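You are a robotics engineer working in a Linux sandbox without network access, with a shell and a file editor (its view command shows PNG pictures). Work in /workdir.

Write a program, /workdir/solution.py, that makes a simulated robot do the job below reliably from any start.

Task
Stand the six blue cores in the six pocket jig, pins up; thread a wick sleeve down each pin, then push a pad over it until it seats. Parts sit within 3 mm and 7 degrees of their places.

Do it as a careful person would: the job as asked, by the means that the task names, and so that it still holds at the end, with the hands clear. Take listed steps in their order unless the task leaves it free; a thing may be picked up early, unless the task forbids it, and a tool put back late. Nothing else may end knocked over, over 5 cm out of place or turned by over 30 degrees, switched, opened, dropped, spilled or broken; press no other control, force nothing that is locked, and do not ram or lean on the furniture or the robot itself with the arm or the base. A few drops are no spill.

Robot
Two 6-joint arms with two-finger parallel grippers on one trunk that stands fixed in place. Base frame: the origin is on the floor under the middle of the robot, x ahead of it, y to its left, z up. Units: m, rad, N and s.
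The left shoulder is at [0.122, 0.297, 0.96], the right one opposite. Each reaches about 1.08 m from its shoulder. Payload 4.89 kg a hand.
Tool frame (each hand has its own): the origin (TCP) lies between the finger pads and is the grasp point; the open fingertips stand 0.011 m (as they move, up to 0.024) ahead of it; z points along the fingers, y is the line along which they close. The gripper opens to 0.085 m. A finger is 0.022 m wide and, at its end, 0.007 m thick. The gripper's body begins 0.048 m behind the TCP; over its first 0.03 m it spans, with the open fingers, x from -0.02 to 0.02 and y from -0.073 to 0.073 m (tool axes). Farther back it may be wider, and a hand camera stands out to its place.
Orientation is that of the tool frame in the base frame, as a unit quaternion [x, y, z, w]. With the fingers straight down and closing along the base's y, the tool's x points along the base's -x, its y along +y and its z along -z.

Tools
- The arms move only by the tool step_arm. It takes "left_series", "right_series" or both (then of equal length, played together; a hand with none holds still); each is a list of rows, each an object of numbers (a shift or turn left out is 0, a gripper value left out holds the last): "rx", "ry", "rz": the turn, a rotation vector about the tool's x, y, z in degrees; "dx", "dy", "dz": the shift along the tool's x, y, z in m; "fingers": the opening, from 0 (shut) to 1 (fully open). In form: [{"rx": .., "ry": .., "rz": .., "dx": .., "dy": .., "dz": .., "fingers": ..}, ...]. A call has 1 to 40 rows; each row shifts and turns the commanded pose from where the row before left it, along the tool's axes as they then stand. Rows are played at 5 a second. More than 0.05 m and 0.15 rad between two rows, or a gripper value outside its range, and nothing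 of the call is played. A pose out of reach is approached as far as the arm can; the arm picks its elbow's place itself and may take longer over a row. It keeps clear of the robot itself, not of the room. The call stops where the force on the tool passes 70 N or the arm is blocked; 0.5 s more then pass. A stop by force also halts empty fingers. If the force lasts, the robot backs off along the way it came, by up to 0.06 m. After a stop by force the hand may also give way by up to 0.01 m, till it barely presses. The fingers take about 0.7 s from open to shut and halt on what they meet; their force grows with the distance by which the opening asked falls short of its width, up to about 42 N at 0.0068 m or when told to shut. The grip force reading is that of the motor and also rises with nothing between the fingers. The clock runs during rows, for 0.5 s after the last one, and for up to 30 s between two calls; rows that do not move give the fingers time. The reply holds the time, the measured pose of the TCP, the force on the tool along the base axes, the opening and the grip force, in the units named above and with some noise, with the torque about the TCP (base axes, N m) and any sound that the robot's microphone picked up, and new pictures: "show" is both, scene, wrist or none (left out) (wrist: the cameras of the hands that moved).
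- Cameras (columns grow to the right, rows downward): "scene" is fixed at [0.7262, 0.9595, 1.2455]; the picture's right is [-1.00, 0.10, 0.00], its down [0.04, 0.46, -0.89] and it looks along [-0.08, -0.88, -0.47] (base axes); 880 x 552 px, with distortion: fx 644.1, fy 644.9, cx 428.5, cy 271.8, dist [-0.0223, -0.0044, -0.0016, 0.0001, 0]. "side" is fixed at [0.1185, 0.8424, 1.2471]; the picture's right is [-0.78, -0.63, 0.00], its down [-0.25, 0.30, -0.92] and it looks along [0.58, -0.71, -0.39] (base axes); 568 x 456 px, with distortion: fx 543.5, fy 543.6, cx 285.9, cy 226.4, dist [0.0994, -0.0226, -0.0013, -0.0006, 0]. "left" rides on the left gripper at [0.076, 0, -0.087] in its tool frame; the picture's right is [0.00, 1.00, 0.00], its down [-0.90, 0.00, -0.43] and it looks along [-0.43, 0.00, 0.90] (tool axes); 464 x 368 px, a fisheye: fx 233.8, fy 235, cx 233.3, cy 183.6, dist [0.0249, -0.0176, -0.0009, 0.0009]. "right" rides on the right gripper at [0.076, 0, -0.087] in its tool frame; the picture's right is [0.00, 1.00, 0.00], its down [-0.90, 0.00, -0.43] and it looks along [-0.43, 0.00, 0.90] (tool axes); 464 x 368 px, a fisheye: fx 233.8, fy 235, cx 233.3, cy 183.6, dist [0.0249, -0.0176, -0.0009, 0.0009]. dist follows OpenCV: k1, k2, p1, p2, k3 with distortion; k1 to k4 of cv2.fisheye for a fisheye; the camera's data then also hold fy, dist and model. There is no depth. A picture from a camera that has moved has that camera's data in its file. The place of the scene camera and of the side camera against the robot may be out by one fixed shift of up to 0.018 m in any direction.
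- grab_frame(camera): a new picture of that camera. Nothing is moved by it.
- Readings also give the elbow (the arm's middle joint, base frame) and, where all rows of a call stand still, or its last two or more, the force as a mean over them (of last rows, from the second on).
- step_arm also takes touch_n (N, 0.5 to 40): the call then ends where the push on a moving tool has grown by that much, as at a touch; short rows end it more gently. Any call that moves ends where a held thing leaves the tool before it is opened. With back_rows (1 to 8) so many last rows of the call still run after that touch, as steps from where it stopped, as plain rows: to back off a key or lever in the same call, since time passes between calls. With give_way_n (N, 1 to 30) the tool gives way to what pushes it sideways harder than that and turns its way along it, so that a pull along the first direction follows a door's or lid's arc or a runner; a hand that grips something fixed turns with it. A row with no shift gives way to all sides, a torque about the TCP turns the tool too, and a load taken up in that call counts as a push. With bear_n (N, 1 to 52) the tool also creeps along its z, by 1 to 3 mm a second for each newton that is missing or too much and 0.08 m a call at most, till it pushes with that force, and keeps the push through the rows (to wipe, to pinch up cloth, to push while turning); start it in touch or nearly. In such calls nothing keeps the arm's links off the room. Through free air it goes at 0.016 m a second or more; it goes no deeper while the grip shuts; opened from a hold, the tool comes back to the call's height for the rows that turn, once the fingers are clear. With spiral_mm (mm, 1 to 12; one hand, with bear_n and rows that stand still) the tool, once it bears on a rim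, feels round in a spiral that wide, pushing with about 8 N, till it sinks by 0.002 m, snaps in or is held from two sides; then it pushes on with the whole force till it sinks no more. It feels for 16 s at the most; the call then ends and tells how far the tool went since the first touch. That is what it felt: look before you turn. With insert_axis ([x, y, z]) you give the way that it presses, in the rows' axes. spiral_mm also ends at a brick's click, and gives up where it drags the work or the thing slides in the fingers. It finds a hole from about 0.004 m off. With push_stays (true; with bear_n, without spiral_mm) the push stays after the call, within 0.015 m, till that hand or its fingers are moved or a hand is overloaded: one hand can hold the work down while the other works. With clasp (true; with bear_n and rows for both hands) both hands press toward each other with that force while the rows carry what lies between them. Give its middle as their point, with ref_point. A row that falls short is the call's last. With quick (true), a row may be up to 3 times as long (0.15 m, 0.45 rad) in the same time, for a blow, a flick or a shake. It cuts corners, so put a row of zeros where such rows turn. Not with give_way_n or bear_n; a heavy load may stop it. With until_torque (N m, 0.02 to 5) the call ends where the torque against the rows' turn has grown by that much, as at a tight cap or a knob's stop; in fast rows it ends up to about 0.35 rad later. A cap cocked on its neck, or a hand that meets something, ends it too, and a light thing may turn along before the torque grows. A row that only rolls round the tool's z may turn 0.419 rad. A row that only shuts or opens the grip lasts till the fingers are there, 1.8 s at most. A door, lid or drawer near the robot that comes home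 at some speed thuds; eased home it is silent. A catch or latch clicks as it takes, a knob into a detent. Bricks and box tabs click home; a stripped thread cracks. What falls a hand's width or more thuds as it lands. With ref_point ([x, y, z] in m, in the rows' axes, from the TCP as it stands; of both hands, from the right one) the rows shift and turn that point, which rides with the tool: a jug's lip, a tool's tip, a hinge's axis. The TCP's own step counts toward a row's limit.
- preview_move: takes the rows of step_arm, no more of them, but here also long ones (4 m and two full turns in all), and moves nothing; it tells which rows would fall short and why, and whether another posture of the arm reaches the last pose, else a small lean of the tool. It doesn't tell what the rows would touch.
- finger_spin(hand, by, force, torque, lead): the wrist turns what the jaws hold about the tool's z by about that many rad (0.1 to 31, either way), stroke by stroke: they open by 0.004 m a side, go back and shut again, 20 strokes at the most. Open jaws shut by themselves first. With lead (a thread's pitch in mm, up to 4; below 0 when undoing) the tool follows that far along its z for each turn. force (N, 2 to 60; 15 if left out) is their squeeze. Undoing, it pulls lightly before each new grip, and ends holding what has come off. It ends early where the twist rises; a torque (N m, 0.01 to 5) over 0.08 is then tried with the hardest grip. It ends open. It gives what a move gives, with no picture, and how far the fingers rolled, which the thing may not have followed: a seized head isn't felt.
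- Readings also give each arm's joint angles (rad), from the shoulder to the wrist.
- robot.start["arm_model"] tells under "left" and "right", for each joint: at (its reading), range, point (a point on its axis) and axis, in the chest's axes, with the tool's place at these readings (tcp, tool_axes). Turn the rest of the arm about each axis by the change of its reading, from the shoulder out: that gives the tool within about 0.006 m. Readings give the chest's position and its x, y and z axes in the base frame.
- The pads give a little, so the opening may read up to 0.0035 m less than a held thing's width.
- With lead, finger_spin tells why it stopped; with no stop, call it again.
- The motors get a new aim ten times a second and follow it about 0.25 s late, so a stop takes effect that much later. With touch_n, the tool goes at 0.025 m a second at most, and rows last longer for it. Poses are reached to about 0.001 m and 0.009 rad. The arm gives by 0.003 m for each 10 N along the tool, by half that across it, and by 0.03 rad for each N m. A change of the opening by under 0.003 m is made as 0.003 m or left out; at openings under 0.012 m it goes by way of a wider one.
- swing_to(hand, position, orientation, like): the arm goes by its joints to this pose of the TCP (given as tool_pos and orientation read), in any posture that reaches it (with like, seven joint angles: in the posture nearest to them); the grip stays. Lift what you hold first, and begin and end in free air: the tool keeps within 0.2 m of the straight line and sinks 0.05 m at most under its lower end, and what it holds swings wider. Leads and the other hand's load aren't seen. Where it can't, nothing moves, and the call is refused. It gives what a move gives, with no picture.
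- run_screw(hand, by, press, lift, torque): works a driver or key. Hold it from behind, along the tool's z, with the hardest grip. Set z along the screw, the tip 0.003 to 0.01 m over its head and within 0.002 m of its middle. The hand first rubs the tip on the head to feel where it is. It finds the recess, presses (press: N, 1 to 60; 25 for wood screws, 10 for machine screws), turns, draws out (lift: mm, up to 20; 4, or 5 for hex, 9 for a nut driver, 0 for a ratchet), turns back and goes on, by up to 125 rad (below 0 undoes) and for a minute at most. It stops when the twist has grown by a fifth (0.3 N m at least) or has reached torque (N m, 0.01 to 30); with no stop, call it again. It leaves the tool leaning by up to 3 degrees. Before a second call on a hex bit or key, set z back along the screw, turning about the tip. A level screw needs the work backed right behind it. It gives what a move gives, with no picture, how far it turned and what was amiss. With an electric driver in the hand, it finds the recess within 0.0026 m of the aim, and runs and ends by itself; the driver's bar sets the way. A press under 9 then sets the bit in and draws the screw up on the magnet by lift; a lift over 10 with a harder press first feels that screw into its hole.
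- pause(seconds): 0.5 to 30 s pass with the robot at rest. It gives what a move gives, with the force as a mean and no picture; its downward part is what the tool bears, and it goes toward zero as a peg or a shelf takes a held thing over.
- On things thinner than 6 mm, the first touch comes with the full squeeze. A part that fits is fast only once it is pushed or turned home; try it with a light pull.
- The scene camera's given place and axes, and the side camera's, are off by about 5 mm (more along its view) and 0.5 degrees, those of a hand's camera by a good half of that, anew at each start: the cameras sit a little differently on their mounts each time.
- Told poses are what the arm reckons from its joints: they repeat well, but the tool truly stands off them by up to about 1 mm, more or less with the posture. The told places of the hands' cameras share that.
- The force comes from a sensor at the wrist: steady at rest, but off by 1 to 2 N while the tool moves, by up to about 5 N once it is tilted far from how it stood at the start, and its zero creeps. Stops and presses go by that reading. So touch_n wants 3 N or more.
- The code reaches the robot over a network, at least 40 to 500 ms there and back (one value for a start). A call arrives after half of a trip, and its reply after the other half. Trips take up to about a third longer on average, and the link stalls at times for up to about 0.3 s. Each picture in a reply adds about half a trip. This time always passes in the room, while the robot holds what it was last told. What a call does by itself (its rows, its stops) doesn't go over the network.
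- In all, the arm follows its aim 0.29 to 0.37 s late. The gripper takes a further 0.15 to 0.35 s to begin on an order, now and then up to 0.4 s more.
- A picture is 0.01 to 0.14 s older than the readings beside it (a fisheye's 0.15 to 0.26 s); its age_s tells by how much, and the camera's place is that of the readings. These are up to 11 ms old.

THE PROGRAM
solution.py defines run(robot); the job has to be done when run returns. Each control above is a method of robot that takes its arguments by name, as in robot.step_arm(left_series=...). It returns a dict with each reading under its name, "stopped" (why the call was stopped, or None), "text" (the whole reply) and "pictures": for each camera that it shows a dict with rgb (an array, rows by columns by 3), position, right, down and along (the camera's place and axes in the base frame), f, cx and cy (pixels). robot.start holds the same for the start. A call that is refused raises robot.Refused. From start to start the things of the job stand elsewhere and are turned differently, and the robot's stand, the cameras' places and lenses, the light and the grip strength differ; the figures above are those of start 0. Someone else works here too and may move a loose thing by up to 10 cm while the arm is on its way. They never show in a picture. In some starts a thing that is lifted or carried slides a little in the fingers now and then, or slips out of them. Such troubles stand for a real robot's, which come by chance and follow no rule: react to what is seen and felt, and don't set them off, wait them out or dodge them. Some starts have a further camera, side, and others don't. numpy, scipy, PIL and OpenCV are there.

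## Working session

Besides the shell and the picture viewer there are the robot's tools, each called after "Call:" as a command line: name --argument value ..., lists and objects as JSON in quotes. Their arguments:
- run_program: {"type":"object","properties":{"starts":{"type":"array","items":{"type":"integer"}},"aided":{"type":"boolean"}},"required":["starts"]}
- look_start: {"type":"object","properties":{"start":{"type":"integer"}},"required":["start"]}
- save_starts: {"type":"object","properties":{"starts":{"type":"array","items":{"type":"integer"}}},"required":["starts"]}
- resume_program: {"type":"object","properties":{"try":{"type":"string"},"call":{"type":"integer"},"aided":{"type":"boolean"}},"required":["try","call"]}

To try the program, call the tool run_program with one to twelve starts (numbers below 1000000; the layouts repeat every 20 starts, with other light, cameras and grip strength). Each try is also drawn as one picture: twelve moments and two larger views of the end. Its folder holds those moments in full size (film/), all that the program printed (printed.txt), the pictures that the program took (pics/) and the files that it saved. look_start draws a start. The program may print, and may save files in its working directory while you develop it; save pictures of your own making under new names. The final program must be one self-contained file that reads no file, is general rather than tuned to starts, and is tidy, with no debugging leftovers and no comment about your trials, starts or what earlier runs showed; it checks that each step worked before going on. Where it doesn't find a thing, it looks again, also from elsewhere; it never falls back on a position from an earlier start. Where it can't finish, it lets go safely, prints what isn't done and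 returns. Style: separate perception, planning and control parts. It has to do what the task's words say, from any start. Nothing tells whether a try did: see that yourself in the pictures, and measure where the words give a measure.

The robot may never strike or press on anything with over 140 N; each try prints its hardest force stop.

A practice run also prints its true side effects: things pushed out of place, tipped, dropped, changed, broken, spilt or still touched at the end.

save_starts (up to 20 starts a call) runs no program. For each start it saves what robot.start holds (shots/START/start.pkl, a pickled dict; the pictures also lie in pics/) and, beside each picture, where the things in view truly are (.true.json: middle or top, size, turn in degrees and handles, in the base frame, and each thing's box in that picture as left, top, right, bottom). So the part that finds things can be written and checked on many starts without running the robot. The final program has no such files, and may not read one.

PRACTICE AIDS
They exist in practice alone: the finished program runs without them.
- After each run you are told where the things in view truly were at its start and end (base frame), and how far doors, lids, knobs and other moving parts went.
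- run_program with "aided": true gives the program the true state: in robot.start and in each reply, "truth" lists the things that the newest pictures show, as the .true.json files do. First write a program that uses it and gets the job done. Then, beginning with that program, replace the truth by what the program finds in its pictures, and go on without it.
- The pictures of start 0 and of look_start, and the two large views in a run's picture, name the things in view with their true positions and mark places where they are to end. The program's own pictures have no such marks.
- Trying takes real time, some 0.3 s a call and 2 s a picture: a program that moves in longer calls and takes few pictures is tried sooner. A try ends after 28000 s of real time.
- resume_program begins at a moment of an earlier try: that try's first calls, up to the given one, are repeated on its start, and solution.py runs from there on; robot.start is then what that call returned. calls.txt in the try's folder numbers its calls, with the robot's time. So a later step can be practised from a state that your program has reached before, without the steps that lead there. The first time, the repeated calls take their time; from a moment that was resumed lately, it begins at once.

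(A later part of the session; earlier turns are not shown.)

```bash
cd /workdir && cat src/10_cam.py src/11_fit.py
```

```text
# ======================================================================================
# Perception
# ======================================================================================

FAINT_EDGE = 12.0      # grey levels a pixel at which an edge counts half
EDGE_SCATTER = 1.5     # pixels, allowing for errors that neighbouring edge points share


class View:
    """One picture of a hand camera, with the hand's pose and opening at that moment."""

    def __init__(self, picture, mount, opening):
        axes = np.array([picture["right"], picture["down"], picture["along"]]).T
        self.told = make_pose(picture["position"], Rotation.from_matrix(axes).as_matrix())
        self.mount, self.opening = mount, opening
        self.tool = self.told @ inverse(mount.nominal)
        self.rgb = np.asarray(picture["rgb"], np.float32)
        self.focal = np.array([picture["f"], picture["fy"]])
        self.middle = np.array([picture["cx"], picture["cy"]])
        self.distortion = np.array(picture["dist"])
        self._clear, self._tensors = None, {}

    @property
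    def pose(self):
        return self.told @ self.mount.correction

    @property
    def eye(self):
        return self.pose[:3, 3]

    def _bend(self, angle):
        return np.polyval([*self.distortion[::-1], 1.0], angle ** 2)

    def project(self, points, pose=None):
        pose = self.pose if pose is None else pose
        local = (np.asarray(points, float) - pose[:3, 3]) @ pose[:3, :3]
        radius = np.hypot(local[..., 0], local[..., 1]) + 1e-12
        angle = np.arctan2(radius, local[..., 2])
        scale = np.minimum(angle, 1.5) * self._bend(np.minimum(angle, 1.5)) / radius
        return local[..., :2] * scale[..., None] * self.focal + self.middle

    def ray(self, pixels):
        flat = (np.asarray(pixels, float) - self.middle) / self.focal
        radius = angle = np.hypot(flat[..., 0], flat[..., 1]) + 1e-12
        for _ in range(6):
            angle = radius / self._bend(angle)
        sideways = flat * (np.sin(angle) / radius)[..., None]
        return np.concatenate([sideways, np.cos(angle)[..., None]], -1) @ self.pose[:3, :3].T

    def on_plane(self, pixels, point, normal=Z):
        ray = self.ray(pixels)
        return self.eye + ray * ((point - self.eye) @ normal / (ray @ normal))[..., None]

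    def at(self, pixels, image=None):
        """Interpolated values of the picture, or of a map of the same size."""
        image = self.rgb if image is None else image
        pixels = np.asarray(pixels, np.float32)
        sheet = pixels.reshape(-1, pixels.shape[-2] if pixels.ndim > 1 else 1, 2)
        values = cv2.remap(image, sheet[..., 0], sheet[..., 1], cv2.INTER_LINEAR)
        return values.reshape(pixels.shape[:-1] + image.shape[2:])

    def sample(self, points, image=None):
        return self.at(self.project(points), image)

    def contrast(self, pixels, normals, blur):
        """Change of colour along the normals, less half of that across them."""
        if blur not in self._tensors:
            smooth = cv2.GaussianBlur(self.rgb, (0, 0), blur)
            down, across = np.gradient(smooth, axis=(0, 1))
            self._tensors[blur] = np.dstack([(a * b).sum(axis=-1) for a, b in
                                             ((across, across), (across, down), (down, down))])
        xx, xy, yy = np.moveaxis(self.at(pixels, self._tensors[blur]), -1, 0)
        along = xx * normals[..., 0] ** 2 + 2 * xy * normals[..., 0] * normals[..., 1] + yy * normals[..., 1] ** 2
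        return np.maximum(np.sqrt(np.abs(along)) - 0.5 * np.sqrt(np.abs(xx + yy - along)), 0)

    @property
    def clear(self):
        """1 where the picture shows the room, 0 on the lens's rim and on the hand itself."""
        if self._clear is None:
            rows, columns = np.indices(self.rgb.shape[:2])
            radius = np.hypot(*((np.dstack([columns, rows]) - self.middle) / self.focal).T).T
            clear = (radius < 0.97).astype(np.uint8)
            clear[:2], clear[-2:], clear[:, :2], clear[:, -2:] = 0, 0, 0, 0
            hand = np.zeros_like(clear)
            for low, high in hand_boxes(self.opening)[:-HOUSING_BOXES]:
                outline = self.project(apply(self.tool, box_points(low, high, 0.02)))
                cv2.fillConvexPoly(hand, cv2.convexHull(np.rint(outline).astype(np.int32)), 1)
            grown = 3 if self.mount.calibrated else 21
            clear[cv2.dilate(hand, np.ones((grown, grown), np.uint8)) > 0] = 0
            self._clear = clear.astype(np.float32)
        return self._clear

    def shows(self, points):
        return self.sample(points, self.clear) > 0.99

    def behind(self, load):
        """The same view, less what a part in the hand hides."""
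        view = copy.copy(self)
        view._clear = self.clear.copy()
        for solid in load.kind.bulk:
            rim = self.project(apply(self.tool @ load.pose, solid.vertices))
            cv2.fillConvexPoly(view._clear, cv2.convexHull(np.rint(rim).astype(np.int32)), 0)
        view._clear = cv2.erode(view._clear, np.ones((3, 3), np.uint8))
        return view

    def with_hand(self):
        """The same view, with the hand itself counted as visible."""
        view = copy.copy(self)
        view._clear = np.ones_like(self.clear)
        return view


@dataclass
class Mount:
    """Where a camera sits on its hand: as told, and the correction found by calibration."""
    nominal: np.ndarray
    correction: np.ndarray = field(default_factory=lambda: np.eye(4))
    calibrated: bool = False


def grid(origin, across, down, half_across, half_down, step):
    """Points of a plane patch, as rows along 'down' and columns along 'across'."""
    a, b = (step * np.arange(-round(h / step), round(h / step) + 1) for h in (half_across, half_down))
    return origin + a[None, :, None] * across + b[:, None, None] * down


def peak(values):
    """Index, to a fraction, of the largest value along the last axis."""
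    index = np.clip(values.argmax(-1), 1, values.shape[-1] - 2)
    a, b, c = (np.take_along_axis(values, index[..., None] + k, -1)[..., 0] for k in (-1, 0, 1))
    return index + np.clip(0.5 * (a - c) / np.minimum(a - 2 * b + c, -1e-9), -1, 1)



def outline(solids, view, pose):
    """Points on the edges of a model that the view shows and their directions, in the model's frame.

    Also gives each point's share, which is less than 1 where edges fall together in the picture.
    """
    eye = apply(inverse(pose), view.eye)
    starts, runs = (np.vstack(column) for column in zip(*(solid.edges(eye) for solid in solids)))
    spacing = 2.0 * np.linalg.norm(eye) / view.focal[0]
    lengths = np.linalg.norm(np.cross(runs, unit(eye)), axis=1) / spacing
    ends = np.cumsum(lengths)
    marks = np.arange(0.5, ends[-1])
    edge = np.searchsorted(ends, marks)
    points = starts[edge] + runs[edge] * (1 - (ends[edge] - marks) / lengths[edge])[:, None]
    seen = view.shows(apply(pose, points))
    for solid in solids:
        seen &= ~solid.hides(points, eye)
    pixels = view.project(apply(pose, points[seen]))
    crowd = cKDTree(pixels).query_ball_point(pixels, 1.7, return_length=True)
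    return points[seen], unit(runs[edge][seen]), 1 / np.maximum(crowd, 1)


def in_picture(view, points, directions):
    """Pixels of points on edges, and the edges' normals in the picture."""
    pixels = view.project(points)
    return pixels, unit(view.project(points + 0.1 * MM * directions) - pixels)[..., ::-1] * [1, -1]


def edge_scores(solids, views, poses, blur):
    """How well the model's edges lie on edges of the pictures at each of some poses of like attitude."""
    poses = np.asarray(poses)
    total, count = np.zeros(len(poses)), 1
    for view in views:
        points, directions, shares = outline(solids, view, poses[len(poses) // 2])
        if len(points):
            turned = poses[:, :3, :3].transpose(0, 2, 1)
            pixels, normals = in_picture(view, points @ turned + poses[:, None, :3, 3], directions @ turned)
            contrast = view.contrast(pixels, normals, blur)
            total += contrast / (contrast + FAINT_EDGE) @ shares
            count += shares.sum()
    return total / count


def nearest_edges(view, pixels, normals, reach):
    """For each pixel, how far along its normal the likeliest edge lies, and how distinct it is."""
    steps = np.arange(-6, 7) * min(reach / 3, 1.0)
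    profile = view.contrast(pixels[:, None] + steps[:, None] * normals[:, None], normals[:, None], 0.6)
    before, here, after = profile[:, :-2], profile[:, 1:-1], profile[:, 2:]
    strength = here / (here + FAINT_EDGE) * (here >= before) * (here > after)
    offsets = steps[1:-1] + (steps[1] - steps[0]) * 0.5 * (before - after) / np.minimum(before - 2 * here + after, -1e-9)
    best = (strength * np.exp(-0.5 * (offsets / reach) ** 2)).argmax(axis=1)[:, None]
    offsets, strength = (np.take_along_axis(values, best, 1)[:, 0] for values in (offsets, strength))
    return np.where(strength > 0, offsets, 0), strength


def refine(solids, views, pose, freedom):
    """Fit a model's pose to the edges in the pictures; returns it and the share of edges found.

    Each row of 'freedom' is a motion (shift, then turn about the base's origin) as large as is plausible.
    """
    amounts, fitted, support = np.zeros(len(freedom)), pose, 0.0
    for reach in (3.0, 3.0, 2.0, 1.5, 1.2, 1.2):
        rows = []
        for view in views:
            points, directions, shares = outline(solids, view, fitted)
            if len(points):
                points = apply(fitted, points)
                pixels, normals = in_picture(view, points, directions @ fitted[:3, :3].T)
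                moves = freedom[:, None, :3] + np.cross(freedom[:, None, 3:], points)
                slopes = ((view.project(points + 0.01 * moves) - pixels) * normals).sum(axis=-1).T / 0.01
                rows.append(np.column_stack([slopes, *nearest_edges(view, pixels, normals, reach), shares]))
        if not rows:
            return pose, 0.0
        rows = np.vstack(rows)
        slopes, (offsets, strength, shares) = rows[:, :-3], rows[:, -3:].T
        step = np.zeros(len(freedom))
        for _ in range(3):
            weights = shares * strength / (1 + ((offsets - slopes @ step) / (0.5 * reach)) ** 2) / EDGE_SCATTER ** 2
            normal = slopes.T * weights
            step = np.linalg.solve(normal @ slopes + np.eye(len(step)), normal @ offsets - amounts)
        amounts += step
        fitted = moved(fitted, step @ freedom)
        support = np.average(strength * np.exp(-0.5 * ((offsets - slopes @ step) / 0.8) ** 2), weights=shares)
    return fitted, support


def moved(pose, motion):
    """The pose after a small motion (shift, then turn about the base's origin)."""
    position = pose[:3, 3]
    return make_pose(position + motion[:3] + np.cross(motion[3:], position), turn(motion[3:]) @ pose[:3, :3])


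def motions(pivot, shifts=(), turns=()):
    """Rows of freedom for a fit: these shifts, and these turns about the pivot."""
    return np.array([[*shift, 0, 0, 0] for shift in shifts] + [[*np.cross(pivot, swing), *swing] for swing in turns])


def best_shift(solids, views, pose, shifts, blur=1.0):
    """The pose, shifted by that one of the shifts at which the model's edges fit best."""
    poses = np.tile(pose, (len(shifts), 1, 1))
    poses[:, :3, 3] += shifts
    scores = edge_scores(solids, views, poses, blur)
    return poses[scores.argmax()], scores.max()


def square(half, step):
    """Level shifts on a grid."""
    return grid(0, X, Y, half, half, step).reshape(-1, 3)
```

```bash
cd /workdir && cat src/12_jig.py src/14_find.py src/16_measure.py
```

```text
def orange_map(rgb):
    red, green, blue = np.moveaxis(rgb, -1, 0)
    hue = (green - blue) / np.maximum(red - blue, 1)
    return red * ((red - blue > 0.17 * red + 8) & (hue > 0.2) & (hue < 0.74))


def pocket_offsets():
    return (np.arange(POCKETS) - (POCKETS - 1) / 2) * POCKET_PITCH


def jig_pose(middle, angle):
    """The jig's frame: amid the pockets' rims, x along the row, y towards the robot."""
    return make_pose(middle, turn(Z * angle))


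def find_jig(view):
    """Rough pose of the jig from one picture, by matching its row of orange rims."""
    step = 1.5 * MM
    low, high = np.array(WORKSPACE)
    middle = np.array([*(low + high) / 2, BENCH_GUESS + POCKET_HEIGHT])
    points = grid(middle, X, Y, *(high - low) / 2, step)
    image = view.sample(points, orange_map(view.rgb) * view.clear)
    patch = grid(0, X, Y, 0.19, 0.19, step)
    best = (0.0, None)
    for angle in np.radians(np.arange(0, 180, 2.5)):
        local = patch @ turn(Z * angle)
        along = np.abs(local[..., 0] % POCKET_PITCH - POCKET_PITCH / 2)
        within = lambda size: (along < size[0] / 2) & (np.abs(local[..., 1]) < size[1] / 2)
        row = np.abs(local[..., 0]) < POCKETS * POCKET_PITCH / 2
        template = (row * (within(POCKET_BLOCK) - 2.0 * within(POCKET_HOLE))).astype(np.float32)
        score = cv2.filter2D(image, -1, template, borderType=cv2.BORDER_CONSTANT)
        score /= np.maximum(template, 0).sum()
        if score.max() > best[0]:
            best = (score.max(), jig_pose(points.reshape(-1, 3)[score.argmax()], angle))
    return best[1] if best[0] > 60 else None


def measure_pockets(view, jig, search):
    """Pixels of the middles of those pockets' rims that the view shows well, by pocket number."""
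    row = [Prism(*(solid.high - solid.low)[:2] / MM, 0, 0, x=offset / MM)
           for offset in pocket_offsets() for solid in POCKET.looks]
    jig, _ = best_shift(row, [view], jig, square(search, MM))
    pixels = {}
    for index, offset in enumerate(pocket_offsets()):
        pocket = jig @ make_pose(offset * X)
        corners = apply(pocket, 1.1 * POCKET.looks[0].corners)
        if unit(view.eye - pocket[:3, 3])[2] > 0.5 and view.shows(corners).all():
            pocket, _ = best_shift(POCKET.looks, [view], pocket, square(search / 4, MM / 2))
            pocket, support = refine(POCKET.looks, [view], pocket, motions(0, (5 * MM * X, 5 * MM * Y)))
            if support > 0.3:
                pixels[index] = view.project(pocket[:3, 3])
    return pixels


def measure_fingers(view):
    """Middles of the open fingers' grey strips, as pairs of base-frame point and pixel."""
    pairs, view = [], view.with_hand()
    for side in (-1, 1):
        middle = (FINGER_STRIP_AT + view.opening / 2 * Y) * [1, side, 1]
        strip = view.tool @ make_pose(middle, np.column_stack([Y, Z, X]))
        found, _ = best_shift([FINGER_STRIP], [view], strip, square(4 * MM, MM / 2) @ strip[:3, :3].T)
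        found, support = refine([FINGER_STRIP], [view], found, motions(0, 5 * MM * strip[:3, :2].T))
        if support > 0.4:
            pairs.append((strip[:3, 3], view.project(found[:3, 3])))
    return pairs


def calibrate(views, jig):
    """Fit the camera's mount and the jig's pose to the pockets and fingers in pictures of one hand.

    Each picture of the jig may be off by a small shift of its own, as the arm is. Sets the mount's
    correction and returns the jig's pose, or None if too little of it shows.
    """
    mount = views[0].mount
    spread = np.array([3 * MM, 3 * MM, 8 * MM, 0.004, 0.004, 0.004] + [0.35 * MM] * (3 * len(views)))
    state = np.array([*jig[:3, 3], np.arctan2(jig[1, 0], jig[0, 0]), *np.zeros(len(spread))])

    def errors(x):
        correction = make_pose(x[4:7], turn(x[7:10]))
        middles = apply(jig_pose(x[:3], x[3]), np.outer(pocket_offsets(), X))
        misses = [view.project(point, view.told @ correction) - pixel
                  for view, rims, strips, shift in zip(views, pockets, fingers, x[10:].reshape(-1, 3))
                  for point, pixel in [(middles[index] + shift, pixel) for index, pixel in rims.items()] + strips]
        return np.concatenate([np.ravel(misses) / 0.2, x[4:] / spread, [(x[2] - jig[2, 3]) / 0.02]])

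    for search, rough in ((16 * MM, True), (4 * MM, False)):
        pockets = [measure_pockets(view, jig_pose(state[:3], state[3]), search) for view in views]
        fingers = [[] if rough else measure_fingers(view) for view in views]
        if sum(map(len, pockets)) < 6:
            return None
        fit = least_squares(errors, state, loss="soft_l1", f_scale=1.5, x_scale=0.001)
        state = fit.x
        mount.correction = make_pose(state[4:7], turn(state[7:10]))
    mount.calibrated = True
    trace("calibrate", sum(map(len, pockets)) + 100 * sum(map(len, fingers)), state[4:7] * 1000, np.degrees(state[7:10]), state[:3] * 1000, np.degrees(state[3]), "rms px", 0.2 * np.sqrt(np.mean(fit.fun[:-len(spread) - 1] ** 2)), "shift", np.abs(state[10:]).max() * 1000)
    return jig_pose(state[:3], state[3])


def greenness(rgb):
    return rgb[..., 1] - rgb[..., 0]


def paleness(rgb):
    red, green, blue = np.moveaxis(rgb, -1, 0)
    return np.float32((red > 0.9 * green) & (blue > 0.88 * red) & (blue < 1.15 * green) & (green > 130))


def blueness(rgb):
    return np.float32((rgb[..., 2] > 1.15 * rgb[..., 1] + 8) & (rgb[..., 2] > rgb[..., 0] + 35))


class Overhead:
    """The free part of the bench from above, pieced together from pictures at one height."""

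    def __init__(self, views, jig, height, step=1.5 * MM, region=SURVEYED):
        (x0, x1), (y0, y1) = region
        self.step, self.bench = step, jig[2, 3] - POCKET_HEIGHT
        self.frame = jig @ make_pose([(x0 + x1) / 2, (y0 + y1) / 2, height - POCKET_HEIGHT])
        local = grid(0, X, Y, (x1 - x0) / 2, (y1 - y0) / 2, step)
        self.points = apply(self.frame, local)
        self.layers = []
        for view in views:
            pixels = view.project(self.points)
            steepness = unit(view.eye - self.points)[..., 2]
            weight = np.float32(view.at(pixels, view.clear) * steepness * (steepness > 0.55))
            eye = apply(inverse(jig), view.eye) + POCKET_HEIGHT * Z
            for xs, ys, top in FURNITURE.values():
                corners = np.array(list(itertools.product(xs, ys, (0, min(top, 0.9 * eye[2])))))
                shadow = eye + (corners - eye) * ((eye[2] - height) / (eye[2] - corners[:, 2]))[:, None]
                cells = np.rint((shadow[:, :2] - [x0, y0]) / step).astype(np.int32)
                cv2.fillConvexPoly(weight, cv2.convexHull(cells), 0)
            self.layers.append((view.at(pixels), weight))
        self.weight = sum(weight for _, weight in self.layers)

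    def mean(self, measure, size):
        """The measure, averaged over the pictures and over squares of that size; and how well each is seen."""
        window = (2 * round(size / self.step / 2) + 1,) * 2
        total = cv2.blur(sum(measure(rgb) * weight for rgb, weight in self.layers), window)
        weight = cv2.blur(self.weight, window)
        return total / np.maximum(weight, 1e-3), weight

    def spots(self, measure, size, least, apart):
        """Middles of the patches of about that size where the measure is high."""
        share, weight = self.mean(measure, size)
        share = cv2.GaussianBlur(share * np.minimum(weight / 0.5, 1), (0, 0), size / self.step / 3)
        found = []
        while share.max() > least and len(found) < 30:
            found.append(self.points.reshape(-1, 3)[share.argmax()])
            share[np.linalg.norm(self.points - found[-1], axis=-1) < apart] = 0
        return found

    def find_holder(self, views, kind, sign):
        """The rack, which is greener than the bench (sign 1), or the tray, which is less so (sign -1)."""
        green, weight = self.mean(greenness, 0)
        image = sign * (green - np.median(green[weight > 0.3])) * (weight > 0.3)
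        half = kind.bulk[0].high[:2]
        patch = grid(0, X, Y, 0.16, 0.16, 2 * self.step)
        best = (8.0, None)
        for angle in np.radians(np.arange(0, 180, 3)):
            beyond = (np.abs(patch @ turn(Z * angle))[..., :2] - half).max(axis=-1)
            inside, around = (beyond < 0) & (beyond > -0.02), (beyond > 0) & (beyond < 0.012)
            template = np.float32(inside / inside.sum() - around / around.sum())
            score = cv2.filter2D(np.float32(image[::2, ::2]), -1, template, borderType=cv2.BORDER_CONSTANT)
            if score.max() > best[0]:
                middle = self.points[::2, ::2].reshape(-1, 3)[score.argmax()]
                best = (score.max(), make_pose([*middle[:2], self.bench], self.frame[:3, :3] @ turn(Z * angle)))
        if best[1] is None:
            return None
        near = best_views(views, best[1][:3, 3])
        swings = [best[1] @ make_pose(0, turn(Z * angle)) for angle in np.radians(np.arange(-4, 4.1, 1))]
        pose, _ = max((best_shift(kind.looks, near, pose, square(6 * MM, 1.5 * MM)) for pose in swings), key=second)
        pose, support = refine(kind.looks, near, pose, motions(pose[:3, 3], (5 * MM * X, 5 * MM * Y), [0.05 * Z]))
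        trace("holder", kind.name, best[0], support)
        return Part(kind, pose) if support > 0.2 else None


def second(pair):
    return pair[1]


def best_views(views, point, count=3):
    """The nearest views that show the surroundings of a point."""
    around = point + square(0.015, 0.015)
    showing = [view for view in views if view.shows(around).all() and unit(view.eye - point)[2] > 0.2]
    return sorted(showing, key=lambda view: np.linalg.norm(view.eye - point))[:count]


def resting_pose(kind, rotation, anchor, spot, floor):
    """A part in this attitude on a floor at that height, with its anchor point over the spot."""
    lowest = min((solid.vertices @ rotation[2]).min() for solid in kind.looks)
    return make_pose([*(spot - rotation @ anchor)[:2], floor - lowest], rotation)


def fit_loose(kind, views, spot, floor, attitudes):
    """The likeliest pose of a loose part about a spot, and the share of its edges found there."""
    anchor = (CELL.low + CELL.high) / 2 if kind is CORE else kind.length / 2 * Z
    yaws, shifts = (range(0, 360, 6), square(3 * MM, 1.5 * MM)) if kind is CORE else (range(0, 180, 10), square(8 * MM, 2 * MM))
    trials = []
    for (pitch, roll), yaw in itertools.product(attitudes, yaws):
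        rotation = turn(Z * np.radians(yaw)) @ turn(X * np.radians(pitch)) @ turn(Z * np.radians(roll))
        trials.append(best_shift(kind.looks, views, resting_pose(kind, rotation, anchor, spot, floor), shifts, 1.4))
    fits = []
    for pose, _ in sorted(trials, key=second, reverse=True)[:5]:
        fits.append(refine(kind.looks, views, pose, free_motions(Part(kind, pose), 4 * MM, 0.12)))
    return max(fits, key=second)


def free_motions(part, shift, swing):
    return motions(part.middle, shift * np.eye(3), swing * np.eye(3))


def stack_looks(layers):
    """What shows of a pocket with that many parts in place, in the pocket's frame."""
    if layers == 0:
        return POCKET.looks
    shown = [(POCKET.looks[:1], 0.0), (CORE.looks[1:], CORE.seat), (SLEEVE.looks[:1], SLEEVE.seat), (PAD.looks[:1], PAD.seat)]
    return [solid.shifted(height * Z) for solids, height in shown[:layers + 1] for solid in solids]


def locate_jig(view, jig, layers):
    """The jig's pose as this very picture has it, given how many parts each pocket holds."""
    solids = [solid.shifted(offset * X) for offset, count in zip(pocket_offsets(), layers)
              if count is not None for solid in stack_looks(count)]
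    return refine(solids, [view], jig, motions(0, 0.8 * MM * np.eye(3)))


def locate_pin(view, pocket, layers):
    """The pocket's frame, moved onto the pin of the core that stands in it."""
    return refine(stack_looks(layers)[1:], [view], pocket, motions(pocket[:3, 3], 0.6 * MM * np.eye(3)[:2], [0.02 * Z]))


def measure_held(view, load):
    """The pose of a part in the fingers, where it may have slid, and the share of its edges found."""
    tool, start = view.tool, view.tool @ load.pose
    looks = SQUEEZED_PAD if load.kind is PAD else load.kind.looks
    across, closing, along = tool[:3, :3].T
    pivot = apply(tool, (fingertip(view.opening) - 8 * MM) * Z)
    steady, support = refine(looks, [view], start, motions(pivot, 0.6 * MM * tool[:3, :3].T, [0.01 * closing]))
    slid, _ = best_shift(looks, [view], start, np.outer(np.arange(-3, 14, 0.5) * MM, along))
    slid, slid_support = refine(looks, [view], slid,
                                motions(pivot, (2 * MM * along, 0.3 * MM * across, 0.6 * MM * closing), [0.02 * closing]))
    TRACE["held"] = np.array([support, slid_support, (slid - start)[:3, 3] @ along / MM])
    if (slid - start)[:3, 3] @ along > 2.2 * MM and slid_support > support - 0.02:
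        return inverse(tool) @ slid, slid_support
    return inverse(tool) @ steady, support
```

```bash
cd /workdir && cat src/30_kin.py src/31_hand.py src/32_world.py src/34_plan.py src/50_arm.py
```

```text
# ======================================================================================
# Planning
# ======================================================================================

class Kinematics:
    """Closed-form model of one arm, in the posture that it has at the start."""

    JOINTS = [0, 1, 3, 4, 5, 6]

    def __init__(self, start, hand):
        model = start["arm_model"][hand]
        chest = make_pose(start["chest position"], np.array(start["chest axes"]).T)
        self.at = np.array(model["at"])[self.JOINTS]
        self.limits = np.array(model["range"])[self.JOINTS]
        self.points = apply(chest, np.array(model["point"])[self.JOINTS])
        self.axes = unit(np.array(model["axis"])[self.JOINTS] @ chest[:3, :3].T)
        rotation = Rotation.from_matrix(np.array(model["tool_axes"]).T).as_matrix()
        self.tool = chest @ make_pose(model["tcp"], rotation)
        tcp, along = self.tool[:3, 3], self.tool[:3, 2]
        self.hand_length = (tcp - self.points[4]) @ along
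        wrist = tcp - self.hand_length * along
        self.side_offset = (wrist - self.points[0]) @ self.axes[1]
        self.wrist_offset = (wrist - self.points[3]) @ np.cross(along, self.axes[1])
        self.links = [self._in_plane(self.points[i + 1] - self.points[i]) for i in (1, 2)]

    def _in_plane(self, v):
        return v - (v @ self.axes[1]) * self.axes[1]

    def chain(self, joints):
        """The motion of each link from its place at the start."""
        motion, motions = np.eye(4), []
        for angle, point, axis in zip(joints - self.at, self.points, self.axes):
            rotation = turn(axis * angle)
            motion = motion @ make_pose(point - rotation @ point, rotation)
            motions.append(motion)
        return motions

    def skeleton(self, joints):
        """Shoulder, elbow and the wrist's corner points."""
        motions = self.chain(joints)
        wrist = self.tool[:3, 3] - self.hand_length * self.tool[:3, 2]
        points = [apply(motions[i], self.points[i]) for i in (1, 2, 3, 4)]
        return np.array(points + [apply(motions[4], wrist)])

    def solve(self, pose):
        """Joint angles for a tool pose, whatever their limits; None if out of reach."""
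        base, normal = self.points[0], self.axes[1]
        wrist = pose[:3, 3] - self.hand_length * pose[:3, 2]
        radius = np.hypot(*(wrist - base)[:2])
        if radius < 2 * abs(self.side_offset):
            return None
        azimuth = signed_angle(np.cross(normal, Z), wrist - base, Z)
        azimuth -= np.arcsin(self.side_offset / radius)
        back = turn(-Z * azimuth)
        rotation, wrist = back @ pose[:3, :3], base + back @ (wrist - base)
        offset = unit(np.cross(rotation[:, 2], normal))
        span = self._in_plane(wrist - self.wrist_offset * offset - self.points[1])
        upper, lower = np.linalg.norm(self.links, axis=1)
        cosine = (span @ span - upper ** 2 - lower ** 2) / (2 * upper * lower)
        if abs(cosine) >= 1:
            return None
        elbow = np.arccos(cosine) - signed_angle(*self.links, normal)
        shoulder = signed_angle(self.links[0] + turn(normal * elbow) @ self.links[1], span, normal)
        pitch = signed_angle(np.cross(self.tool[:3, 2], normal), offset, normal)
        rotation = turn(-normal * pitch) @ rotation
        lean = signed_angle(self.tool[:3, 2], rotation[:, 2], self.axes[4])
        rotation = turn(-self.axes[4] * lean) @ rotation
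        roll = signed_angle(self.tool[:3, 0], rotation[:, 0], self.axes[5])
        wrist_pitch = (pitch - shoulder - elbow) * (self.axes[3] @ normal)
        joints = self.at + [azimuth * self.axes[0, 2], shoulder, elbow, wrist_pitch, lean, roll]
        middle = self.limits.mean(axis=1)
        return middle + (joints - middle + np.pi) % (2 * np.pi) - np.pi

    def reach(self, pose):
        """Joint angles for a pose that lies well within the arm's limits, else None."""
        joints = self.solve(pose)
        if joints is None:
            return None
        low = self.limits[:, 0] + [0.05, 0.05, 0.25, 0.05, 0.05, 0.03]
        high = self.limits[:, 1] - [0.05, 0.05, 0.05, 0.05, 0.05, 0.03]
        regular = abs(np.sin(joints[4])) > 0.35
        return joints if regular and (joints > low).all() and (joints < high).all() else None

    def between(self, first, last, count):
        """Poses on a straight line, with the wrist rolling the way its limits allow."""
        rolls = [self.solve(pose) for pose in (first, last)]
        if rolls[0] is None or rolls[1] is None:
            return None
        swing = np.cross(first[:3, 2], last[:3, 2])
        if np.linalg.norm(swing) > 1e-9:
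            swing = unit(swing) * np.arctan2(np.linalg.norm(swing), first[:3, 2] @ last[:3, 2])
        poses = []
        for share in np.arange(1, count + 1) / count:
            position = first[:3, 3] + share * (last[:3, 3] - first[:3, 3])
            pose = make_pose(position, turn(swing * share) @ first[:3, :3])
            joints = self.solve(pose)
            if joints is None:
                return None
            roll = rolls[0][5] + share * (rolls[1][5] - rolls[0][5]) - joints[5]
            sense = np.sign(self.axes[5] @ self.tool[:3, 2])
            poses.append(pose @ make_pose(0, turn(Z * roll * sense)))
        poses[-1] = last
        return poses


HOUSING_BOXES = 4
FINGER_WIDTH = 0.022


def fingertip(opening):
    """How far the fingertips stand ahead of the TCP."""
    return -0.028 + 0.91 * np.sqrt(0.05715 ** 2 - (opening / 2 - 0.0047) ** 2)


def hand_boxes(opening):
    """The gripper as boxes in the tool frame: fingers, links, palm, then the housings."""
    half, tip = opening / 2, fingertip(opening)
    boxes = []
    for side in (-1, 1):
        for x, inner, outer, back, front in (
                (0.011, half, half + 0.007, tip - 0.007, tip),
                (0.011, half, half + 0.0135, tip - 0.040, tip - 0.007),
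                (0.014, half, half + 0.034, tip - 0.055, tip - 0.040),
                (0.019, min(half, 0.012), max(0.055, half + 0.033), -0.055, tip - 0.055),
                (0.019, 0.0, max(0.067, half + 0.030), -0.095, -0.055)):
            y = sorted((side * inner, side * outer))
            boxes.append(((-x, y[0], back), (x, y[1], front)))
    boxes.append(((-0.02, -0.025, -0.095), (0.02, 0.025, -0.048)))
    boxes.append(((-0.034, -0.034, -0.242), (0.034, 0.034, -0.097)))
    boxes.append(((-0.055, -0.017, -0.120), (-0.028, 0.017, -0.083)))
    boxes.append(((0.062, -0.017, -0.114), (0.096, 0.017, -0.083)))
    return np.array(boxes)


def box_points(low, high, step):
    """Points on the surface of a box."""
    ticks = [np.linspace(a, b, 1 + max(1, int(np.ceil((b - a) / step)))) for a, b in zip(low, high)]
    points = np.stack(np.meshgrid(*ticks, indexing="ij"), -1).reshape(-1, 3)
    return points[((points == low) | (points == high)).any(axis=1)]


class Obstacles:
    """A set of boxes, each given as a frame with its low and high corner in that frame."""

    def __init__(self, boxes):
        self.axes = np.array([frame[:3, :3] for frame, _, _ in boxes])
        self.middles = np.array([apply(frame, np.add(low, high) / 2) for frame, low, high in boxes])
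        self.halves = np.array([np.subtract(high, low) / 2 for _, low, high in boxes])

    def distances(self, points, which=slice(None)):
        """Signed distances, one row a box and one column a point."""
        beyond = np.abs((points - self.middles[which, None]) @ self.axes[which]) - self.halves[which, None]
        return np.linalg.norm(np.maximum(beyond, 0), axis=-1) + np.minimum(beyond.max(axis=-1), 0)


class Body:
    """One arm with its gripper at an opening, and the part that it carries."""

    STEPS = [0.003, 0.004, 0.007, 0.009, 0.012] * 2 + [0.012, 0.016, 0.008, 0.008]
    MARGINS = [0.0, 0.0, 0.002, 0.003, 0.004] * 2 + [0.002, 0.007, 0.005, 0.005]
    LINK_RADII = np.array([0.06] * 6 + [0.066] * 3 + [0.055] * 2)

    def __init__(self, kinematics, opening, load=None):
        self.kinematics = kinematics
        self.clouds = [box_points(*box, step) for box, step in zip(hand_boxes(opening), self.STEPS)]
        if load is not None:
            self.clouds += [apply(load.pose, box_points(box.low, box.high, 0.005)) for box in load.kind.bulk]
        self.margins = np.pad(self.MARGINS, (0, len(self.clouds) - len(self.MARGINS)))
        self.middles = np.array([cloud.mean(axis=0) for cloud in self.clouds])
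        self.radii = np.array([np.linalg.norm(cloud - cloud.mean(axis=0), axis=1).max() for cloud in self.clouds])

    def clearance(self, pose, obstacles, enough=0.03):
        """The least room left at this pose, up to 'enough'; -1 where the pose is out of reach."""
        joints = self.kinematics.reach(pose)
        if joints is None:
            return -1.0
        _, elbow, *wrist = self.kinematics.skeleton(joints)
        links = np.vstack([np.linspace(elbow, wrist[0], 7)[:-1], wrist, np.add(wrist[:-1], wrist[1:]) / 2])
        room = min(enough, (obstacles.distances(links) - self.LINK_RADII).min())
        bounds = obstacles.distances(apply(pose, self.middles)) - self.radii - self.margins
        for index in np.argsort(bounds.min(axis=0)):
            near = np.flatnonzero(bounds[:, index] < room)
            if len(near) == 0:
                break
            room = min(room, obstacles.distances(apply(pose, self.clouds[index]), near).min() - self.margins[index])
        return room

    def passes(self, poses, obstacles, room):
        return all(self.clearance(pose, obstacles, room) >= room for pose in poses)


def pose_gap(first, last):
    """Distance and angle between two poses."""
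    angle = np.linalg.norm(turn_vector(first[:3, :3].T @ last[:3, :3]))
    return np.linalg.norm(last[:3, 3] - first[:3, 3]), angle


def straight(first, last, step, turn_step=0.14):
    """Poses from the first (left out) to the last by the shortest shift and turn."""
    distance, angle = pose_gap(first, last)
    count = max(1, int(np.ceil(max(distance / step, angle / turn_step))))
    swing = turn_vector(first[:3, :3].T @ last[:3, :3])
    return [make_pose(first[:3, 3] + share * (last - first)[:3, 3], first[:3, :3] @ turn(share * swing))
            for share in np.arange(1, count + 1) / count]


def sweep(kinematics, first, last):
    """Poses, one a row, that take the tool across free air; None if they are out of reach."""
    count = 4
    while count < 80:
        poses = kinematics.between(first, last, count)
        if poses is None:
            return None
        gaps = np.array([pose_gap(a, b) for a, b in zip([first] + poses, poses)])
        excess = (gaps / [0.042, 0.138]).max()
        if excess <= 1:
            return poses
        count = max(count + 1, int(np.ceil(count * excess)))
    return None


def plan_path(body, start, goal, obstacles):
    """The lowest clear way from start to goal: up, across and down. None if there is none."""
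    room = np.clip(min(body.clearance(pose, obstacles) for pose in (start, goal)) - MM, -0.02, 0.012)
    rooms = (0.012, room) if room < 0.012 else (room,)
    floor = max(start[2, 3], goal[2, 3])
    inward = lambda pose: unit((body.kinematics.points[0] - pose[:3, 3]) * [1, 1, 0])
    ways = [(None, 0.0)] + sorted(itertools.product((0.0, 0.02, 0.04, 0.07, 0.1, 0.15, 0.2), (0.0, 0.06, 0.14)),
                                  key=lambda way: way[0] + way[1])
    for across_room, (rise, pull) in itertools.product(rooms, ways):
        first, last = (pose if rise is None else shifted(pose, (floor + rise - pose[2, 3]) * Z + pull * inward(pose))
                       for pose in (start, goal))
        across = sweep(body.kinematics, first, last)
        if across is None or not body.passes(across, obstacles, across_room):
            continue
        halves = [make_pose((a + b)[:3, 3] / 2, a[:3, :3]) for a, b in zip([first] + across, across)]
        ends = straight(start, first, 0.015) + straight(last, goal, 0.015)
        if body.passes(ends + halves, obstacles, room):
            up, down = (straight(a, b, 0.03) if pose_gap(a, b)[0] > MM else [] for a, b in ((start, first), (last, goal)))
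            return up + ([first] if up else []) + across + ([last] if down else []) + down
    return None


def look_poses(mount, target, distances, angles):
    """Tool poses that show the target in the clear upper half of the hand camera's picture."""
    line = unit(mount.nominal[:3, 2] - 0.08 * mount.nominal[:3, 1])
    for distance, (yaw, tilt) in itertools.product(distances, angles):
        pose = tool_pose(0, yaw, tilt)
        yield shifted(pose, target - apply(pose, mount.nominal[:3, 3] + distance * line))


class World:
    """What is known of the bench: the jig, the loose things and what stands in the pockets."""

    def __init__(self, jig):
        self.jig = jig
        self.loose, self.holders = [], {}
        self.stacks = [[] for _ in range(POCKETS)]

    @property
    def bench(self):
        return self.jig[2, 3] - POCKET_HEIGHT

    def pocket(self, index):
        return self.jig @ make_pose(pocket_offsets()[index] * X)

    def obstacles(self, without=()):
        floor = shifted(self.jig, -POCKET_HEIGHT * Z)
        boxes = [(floor, (xs[0], ys[0], -0.1), (xs[1], ys[1], height))
                 for xs, ys, height in (BENCH_TOP, *FURNITURE.values())]
        boxes += [(self.pocket(index), (*-POCKET_BLOCK / 2, -POCKET_HEIGHT), (*POCKET_BLOCK / 2, 0))
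                  for index in range(POCKETS)]
        boxes += [box for holder in self.holders.values() for box in holder]
        for part in itertools.chain(self.loose, *self.stacks):
            if part not in without:
                boxes += [(part.pose, box.low, box.high) for box in part.kind.bulk]
        return Obstacles(boxes)


def slanted_grip(kind, lean, camera_high, corner):
    """The tool in the frame of a part whose +y side is up: it comes from there and from the top end.

    'lean' is its angle to the part's axis; 'corner' is the place of the fingertips' lowest corner.
    """
    along = -np.cos(lean) * Z - np.sin(lean) * Y
    across = np.sin(lean) * Z - np.cos(lean) * Y
    x_axis = across if camera_high else -across
    position = corner - FINGER_WIDTH / 2 * across - fingertip(kind.grip_width) * along
    return make_pose(position, np.column_stack([x_axis, np.cross(along, x_axis), along]))


def lying_grips(part):
    """Ways to take a lying part so that it can be stood up: the part's pose and the tool's in it."""
    pose = part.pose if part.pose[2, 1] > 0 else part.pose @ make_pose(0, turn(Z * np.pi))
    ends = [pose] if part.kind is CORE else [pose, pose @ make_pose(Z * part.kind.length, turn(Y * np.pi))]
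    for pose, degrees, camera_high in itertools.product(ends, (45, 50, 40, 55, 35, 60), (False, True)):
        lean = np.radians(degrees)
        if part.kind is CORE:
            corner = np.array([0, -3.5, 36 - 11.2 / np.tan(lean)]) * MM
        elif part.kind is PAD:
            corner = np.array([0, -6.5, 19]) * MM
        else:
            corner = np.array([0, -2.0, 18]) * MM
        yield pose, slanted_grip(part.kind, lean, camera_high, corner), degrees, camera_high

# ======================================================================================
# Control
# ======================================================================================

class Trouble(Exception):
    """A step did not go as planned."""


class Link:
    """The robot and its latest readings."""

    def __init__(self, robot):
        self.robot, self.readings = robot, dict(robot.start)

    def call(self, name, **arguments):
        try:
            reply = getattr(self.robot, name)(**arguments)
        except self.robot.Refused as refusal:
            raise Trouble(f"the robot refused {name}: {refusal}") from refusal
        self.readings.update(reply)
        trace_call(name, arguments, reply)
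        return reply


class Arm:
    """One arm: its readings, its camera and its motions."""

    FULL_OPENING = 0.085
    ROWS_A_CALL = 40

    def __init__(self, link, name):
        self.link, self.name, self.aim = link, name, None
        self.kinematics = Kinematics(link.readings, name)
        told = View(link.readings["pictures"][name], Mount(np.eye(4)), self.opening).told
        self.mount = Mount(inverse(self.pose) @ told)

    def reading(self, key):
        return self.link.readings[f"{self.name}_{key}"]

    @property
    def pose(self):
        return make_pose(self.reading("tool_pos"), Rotation.from_quat(self.reading("orientation")).as_matrix())

    @property
    def opening(self):
        return max(0.0, self.reading("width"))

    @property
    def force(self):
        return np.array(self.reading("ft_force"))

    def play(self, poses, opening=None, still=0, look=False, **options):
        """Run through the poses, one a row. Returns why the robot stopped early, or None."""
        pressing = self.aim is not None and pose_gap(self.aim, self.pose)[0] > 1.5 * MM
        start = self.aim if pressing else self.pose
        rows = []
        for before, after in zip([start] + poses, poses):
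            step = inverse(before) @ after
            values = [*step[:3, 3], *np.degrees(turn_vector(step[:3, :3]))]
            rows.append(dict(zip(("dx", "dy", "dz", "rx", "ry", "rz"), map(float, values))))
        rows += [{} for _ in range(still)]
        if opening is not None:
            rows[0]["fingers"] = float(np.clip(opening / self.FULL_OPENING, 0, 1))
        for first in range(0, len(rows), self.ROWS_A_CALL):
            if look and first + self.ROWS_A_CALL >= len(rows):
                options["show"] = "wrist"
            series = {f"{self.name}_series": rows[first:first + self.ROWS_A_CALL]}
            reply = self.link.call("step_arm", **series, **options)
            if reply["stopped"] or "out of reach" in reply["text"]:
                self.aim = None
                return reply["stopped"] or "out of reach"
        if poses:
            self.aim = poses[-1]
        return None

    def follow(self, poses, **options):
        """Run through the poses and make sure that the last one is reached."""
        stopped = self.play(poses, **options)
        if stopped:
            raise Trouble(f"the {self.name} arm stopped: {stopped}")
        if poses:
            distance, angle = pose_gap(self.pose, poses[-1])
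            if distance > 6 * MM or angle > 0.04:
                raise Trouble(f"the {self.name} arm fell short by {distance / MM:.0f} mm")

    def slide(self, goal, step=0.02, **options):
        self.follow(straight(self.pose, goal, step), **options)

    def grip(self, opening):
        self.play([], opening=opening, still=1)
        return self.opening

    def view(self):
        """The picture that came with the latest reply."""
        view = View(self.link.readings["pictures"][self.name], self.mount, self.opening)
        TRACE["views"].append((TRACE["time"], self.name, TRACE.get("tag"), self.link.readings["pictures"][self.name], self.opening, self.link.readings.get("truth")))
        return view

    def look(self, poses=()):
        """Go through the poses, come to rest and take a picture."""
        self.follow(list(poses), still=2 if poses else 1, look=True)
        return self.view()
```

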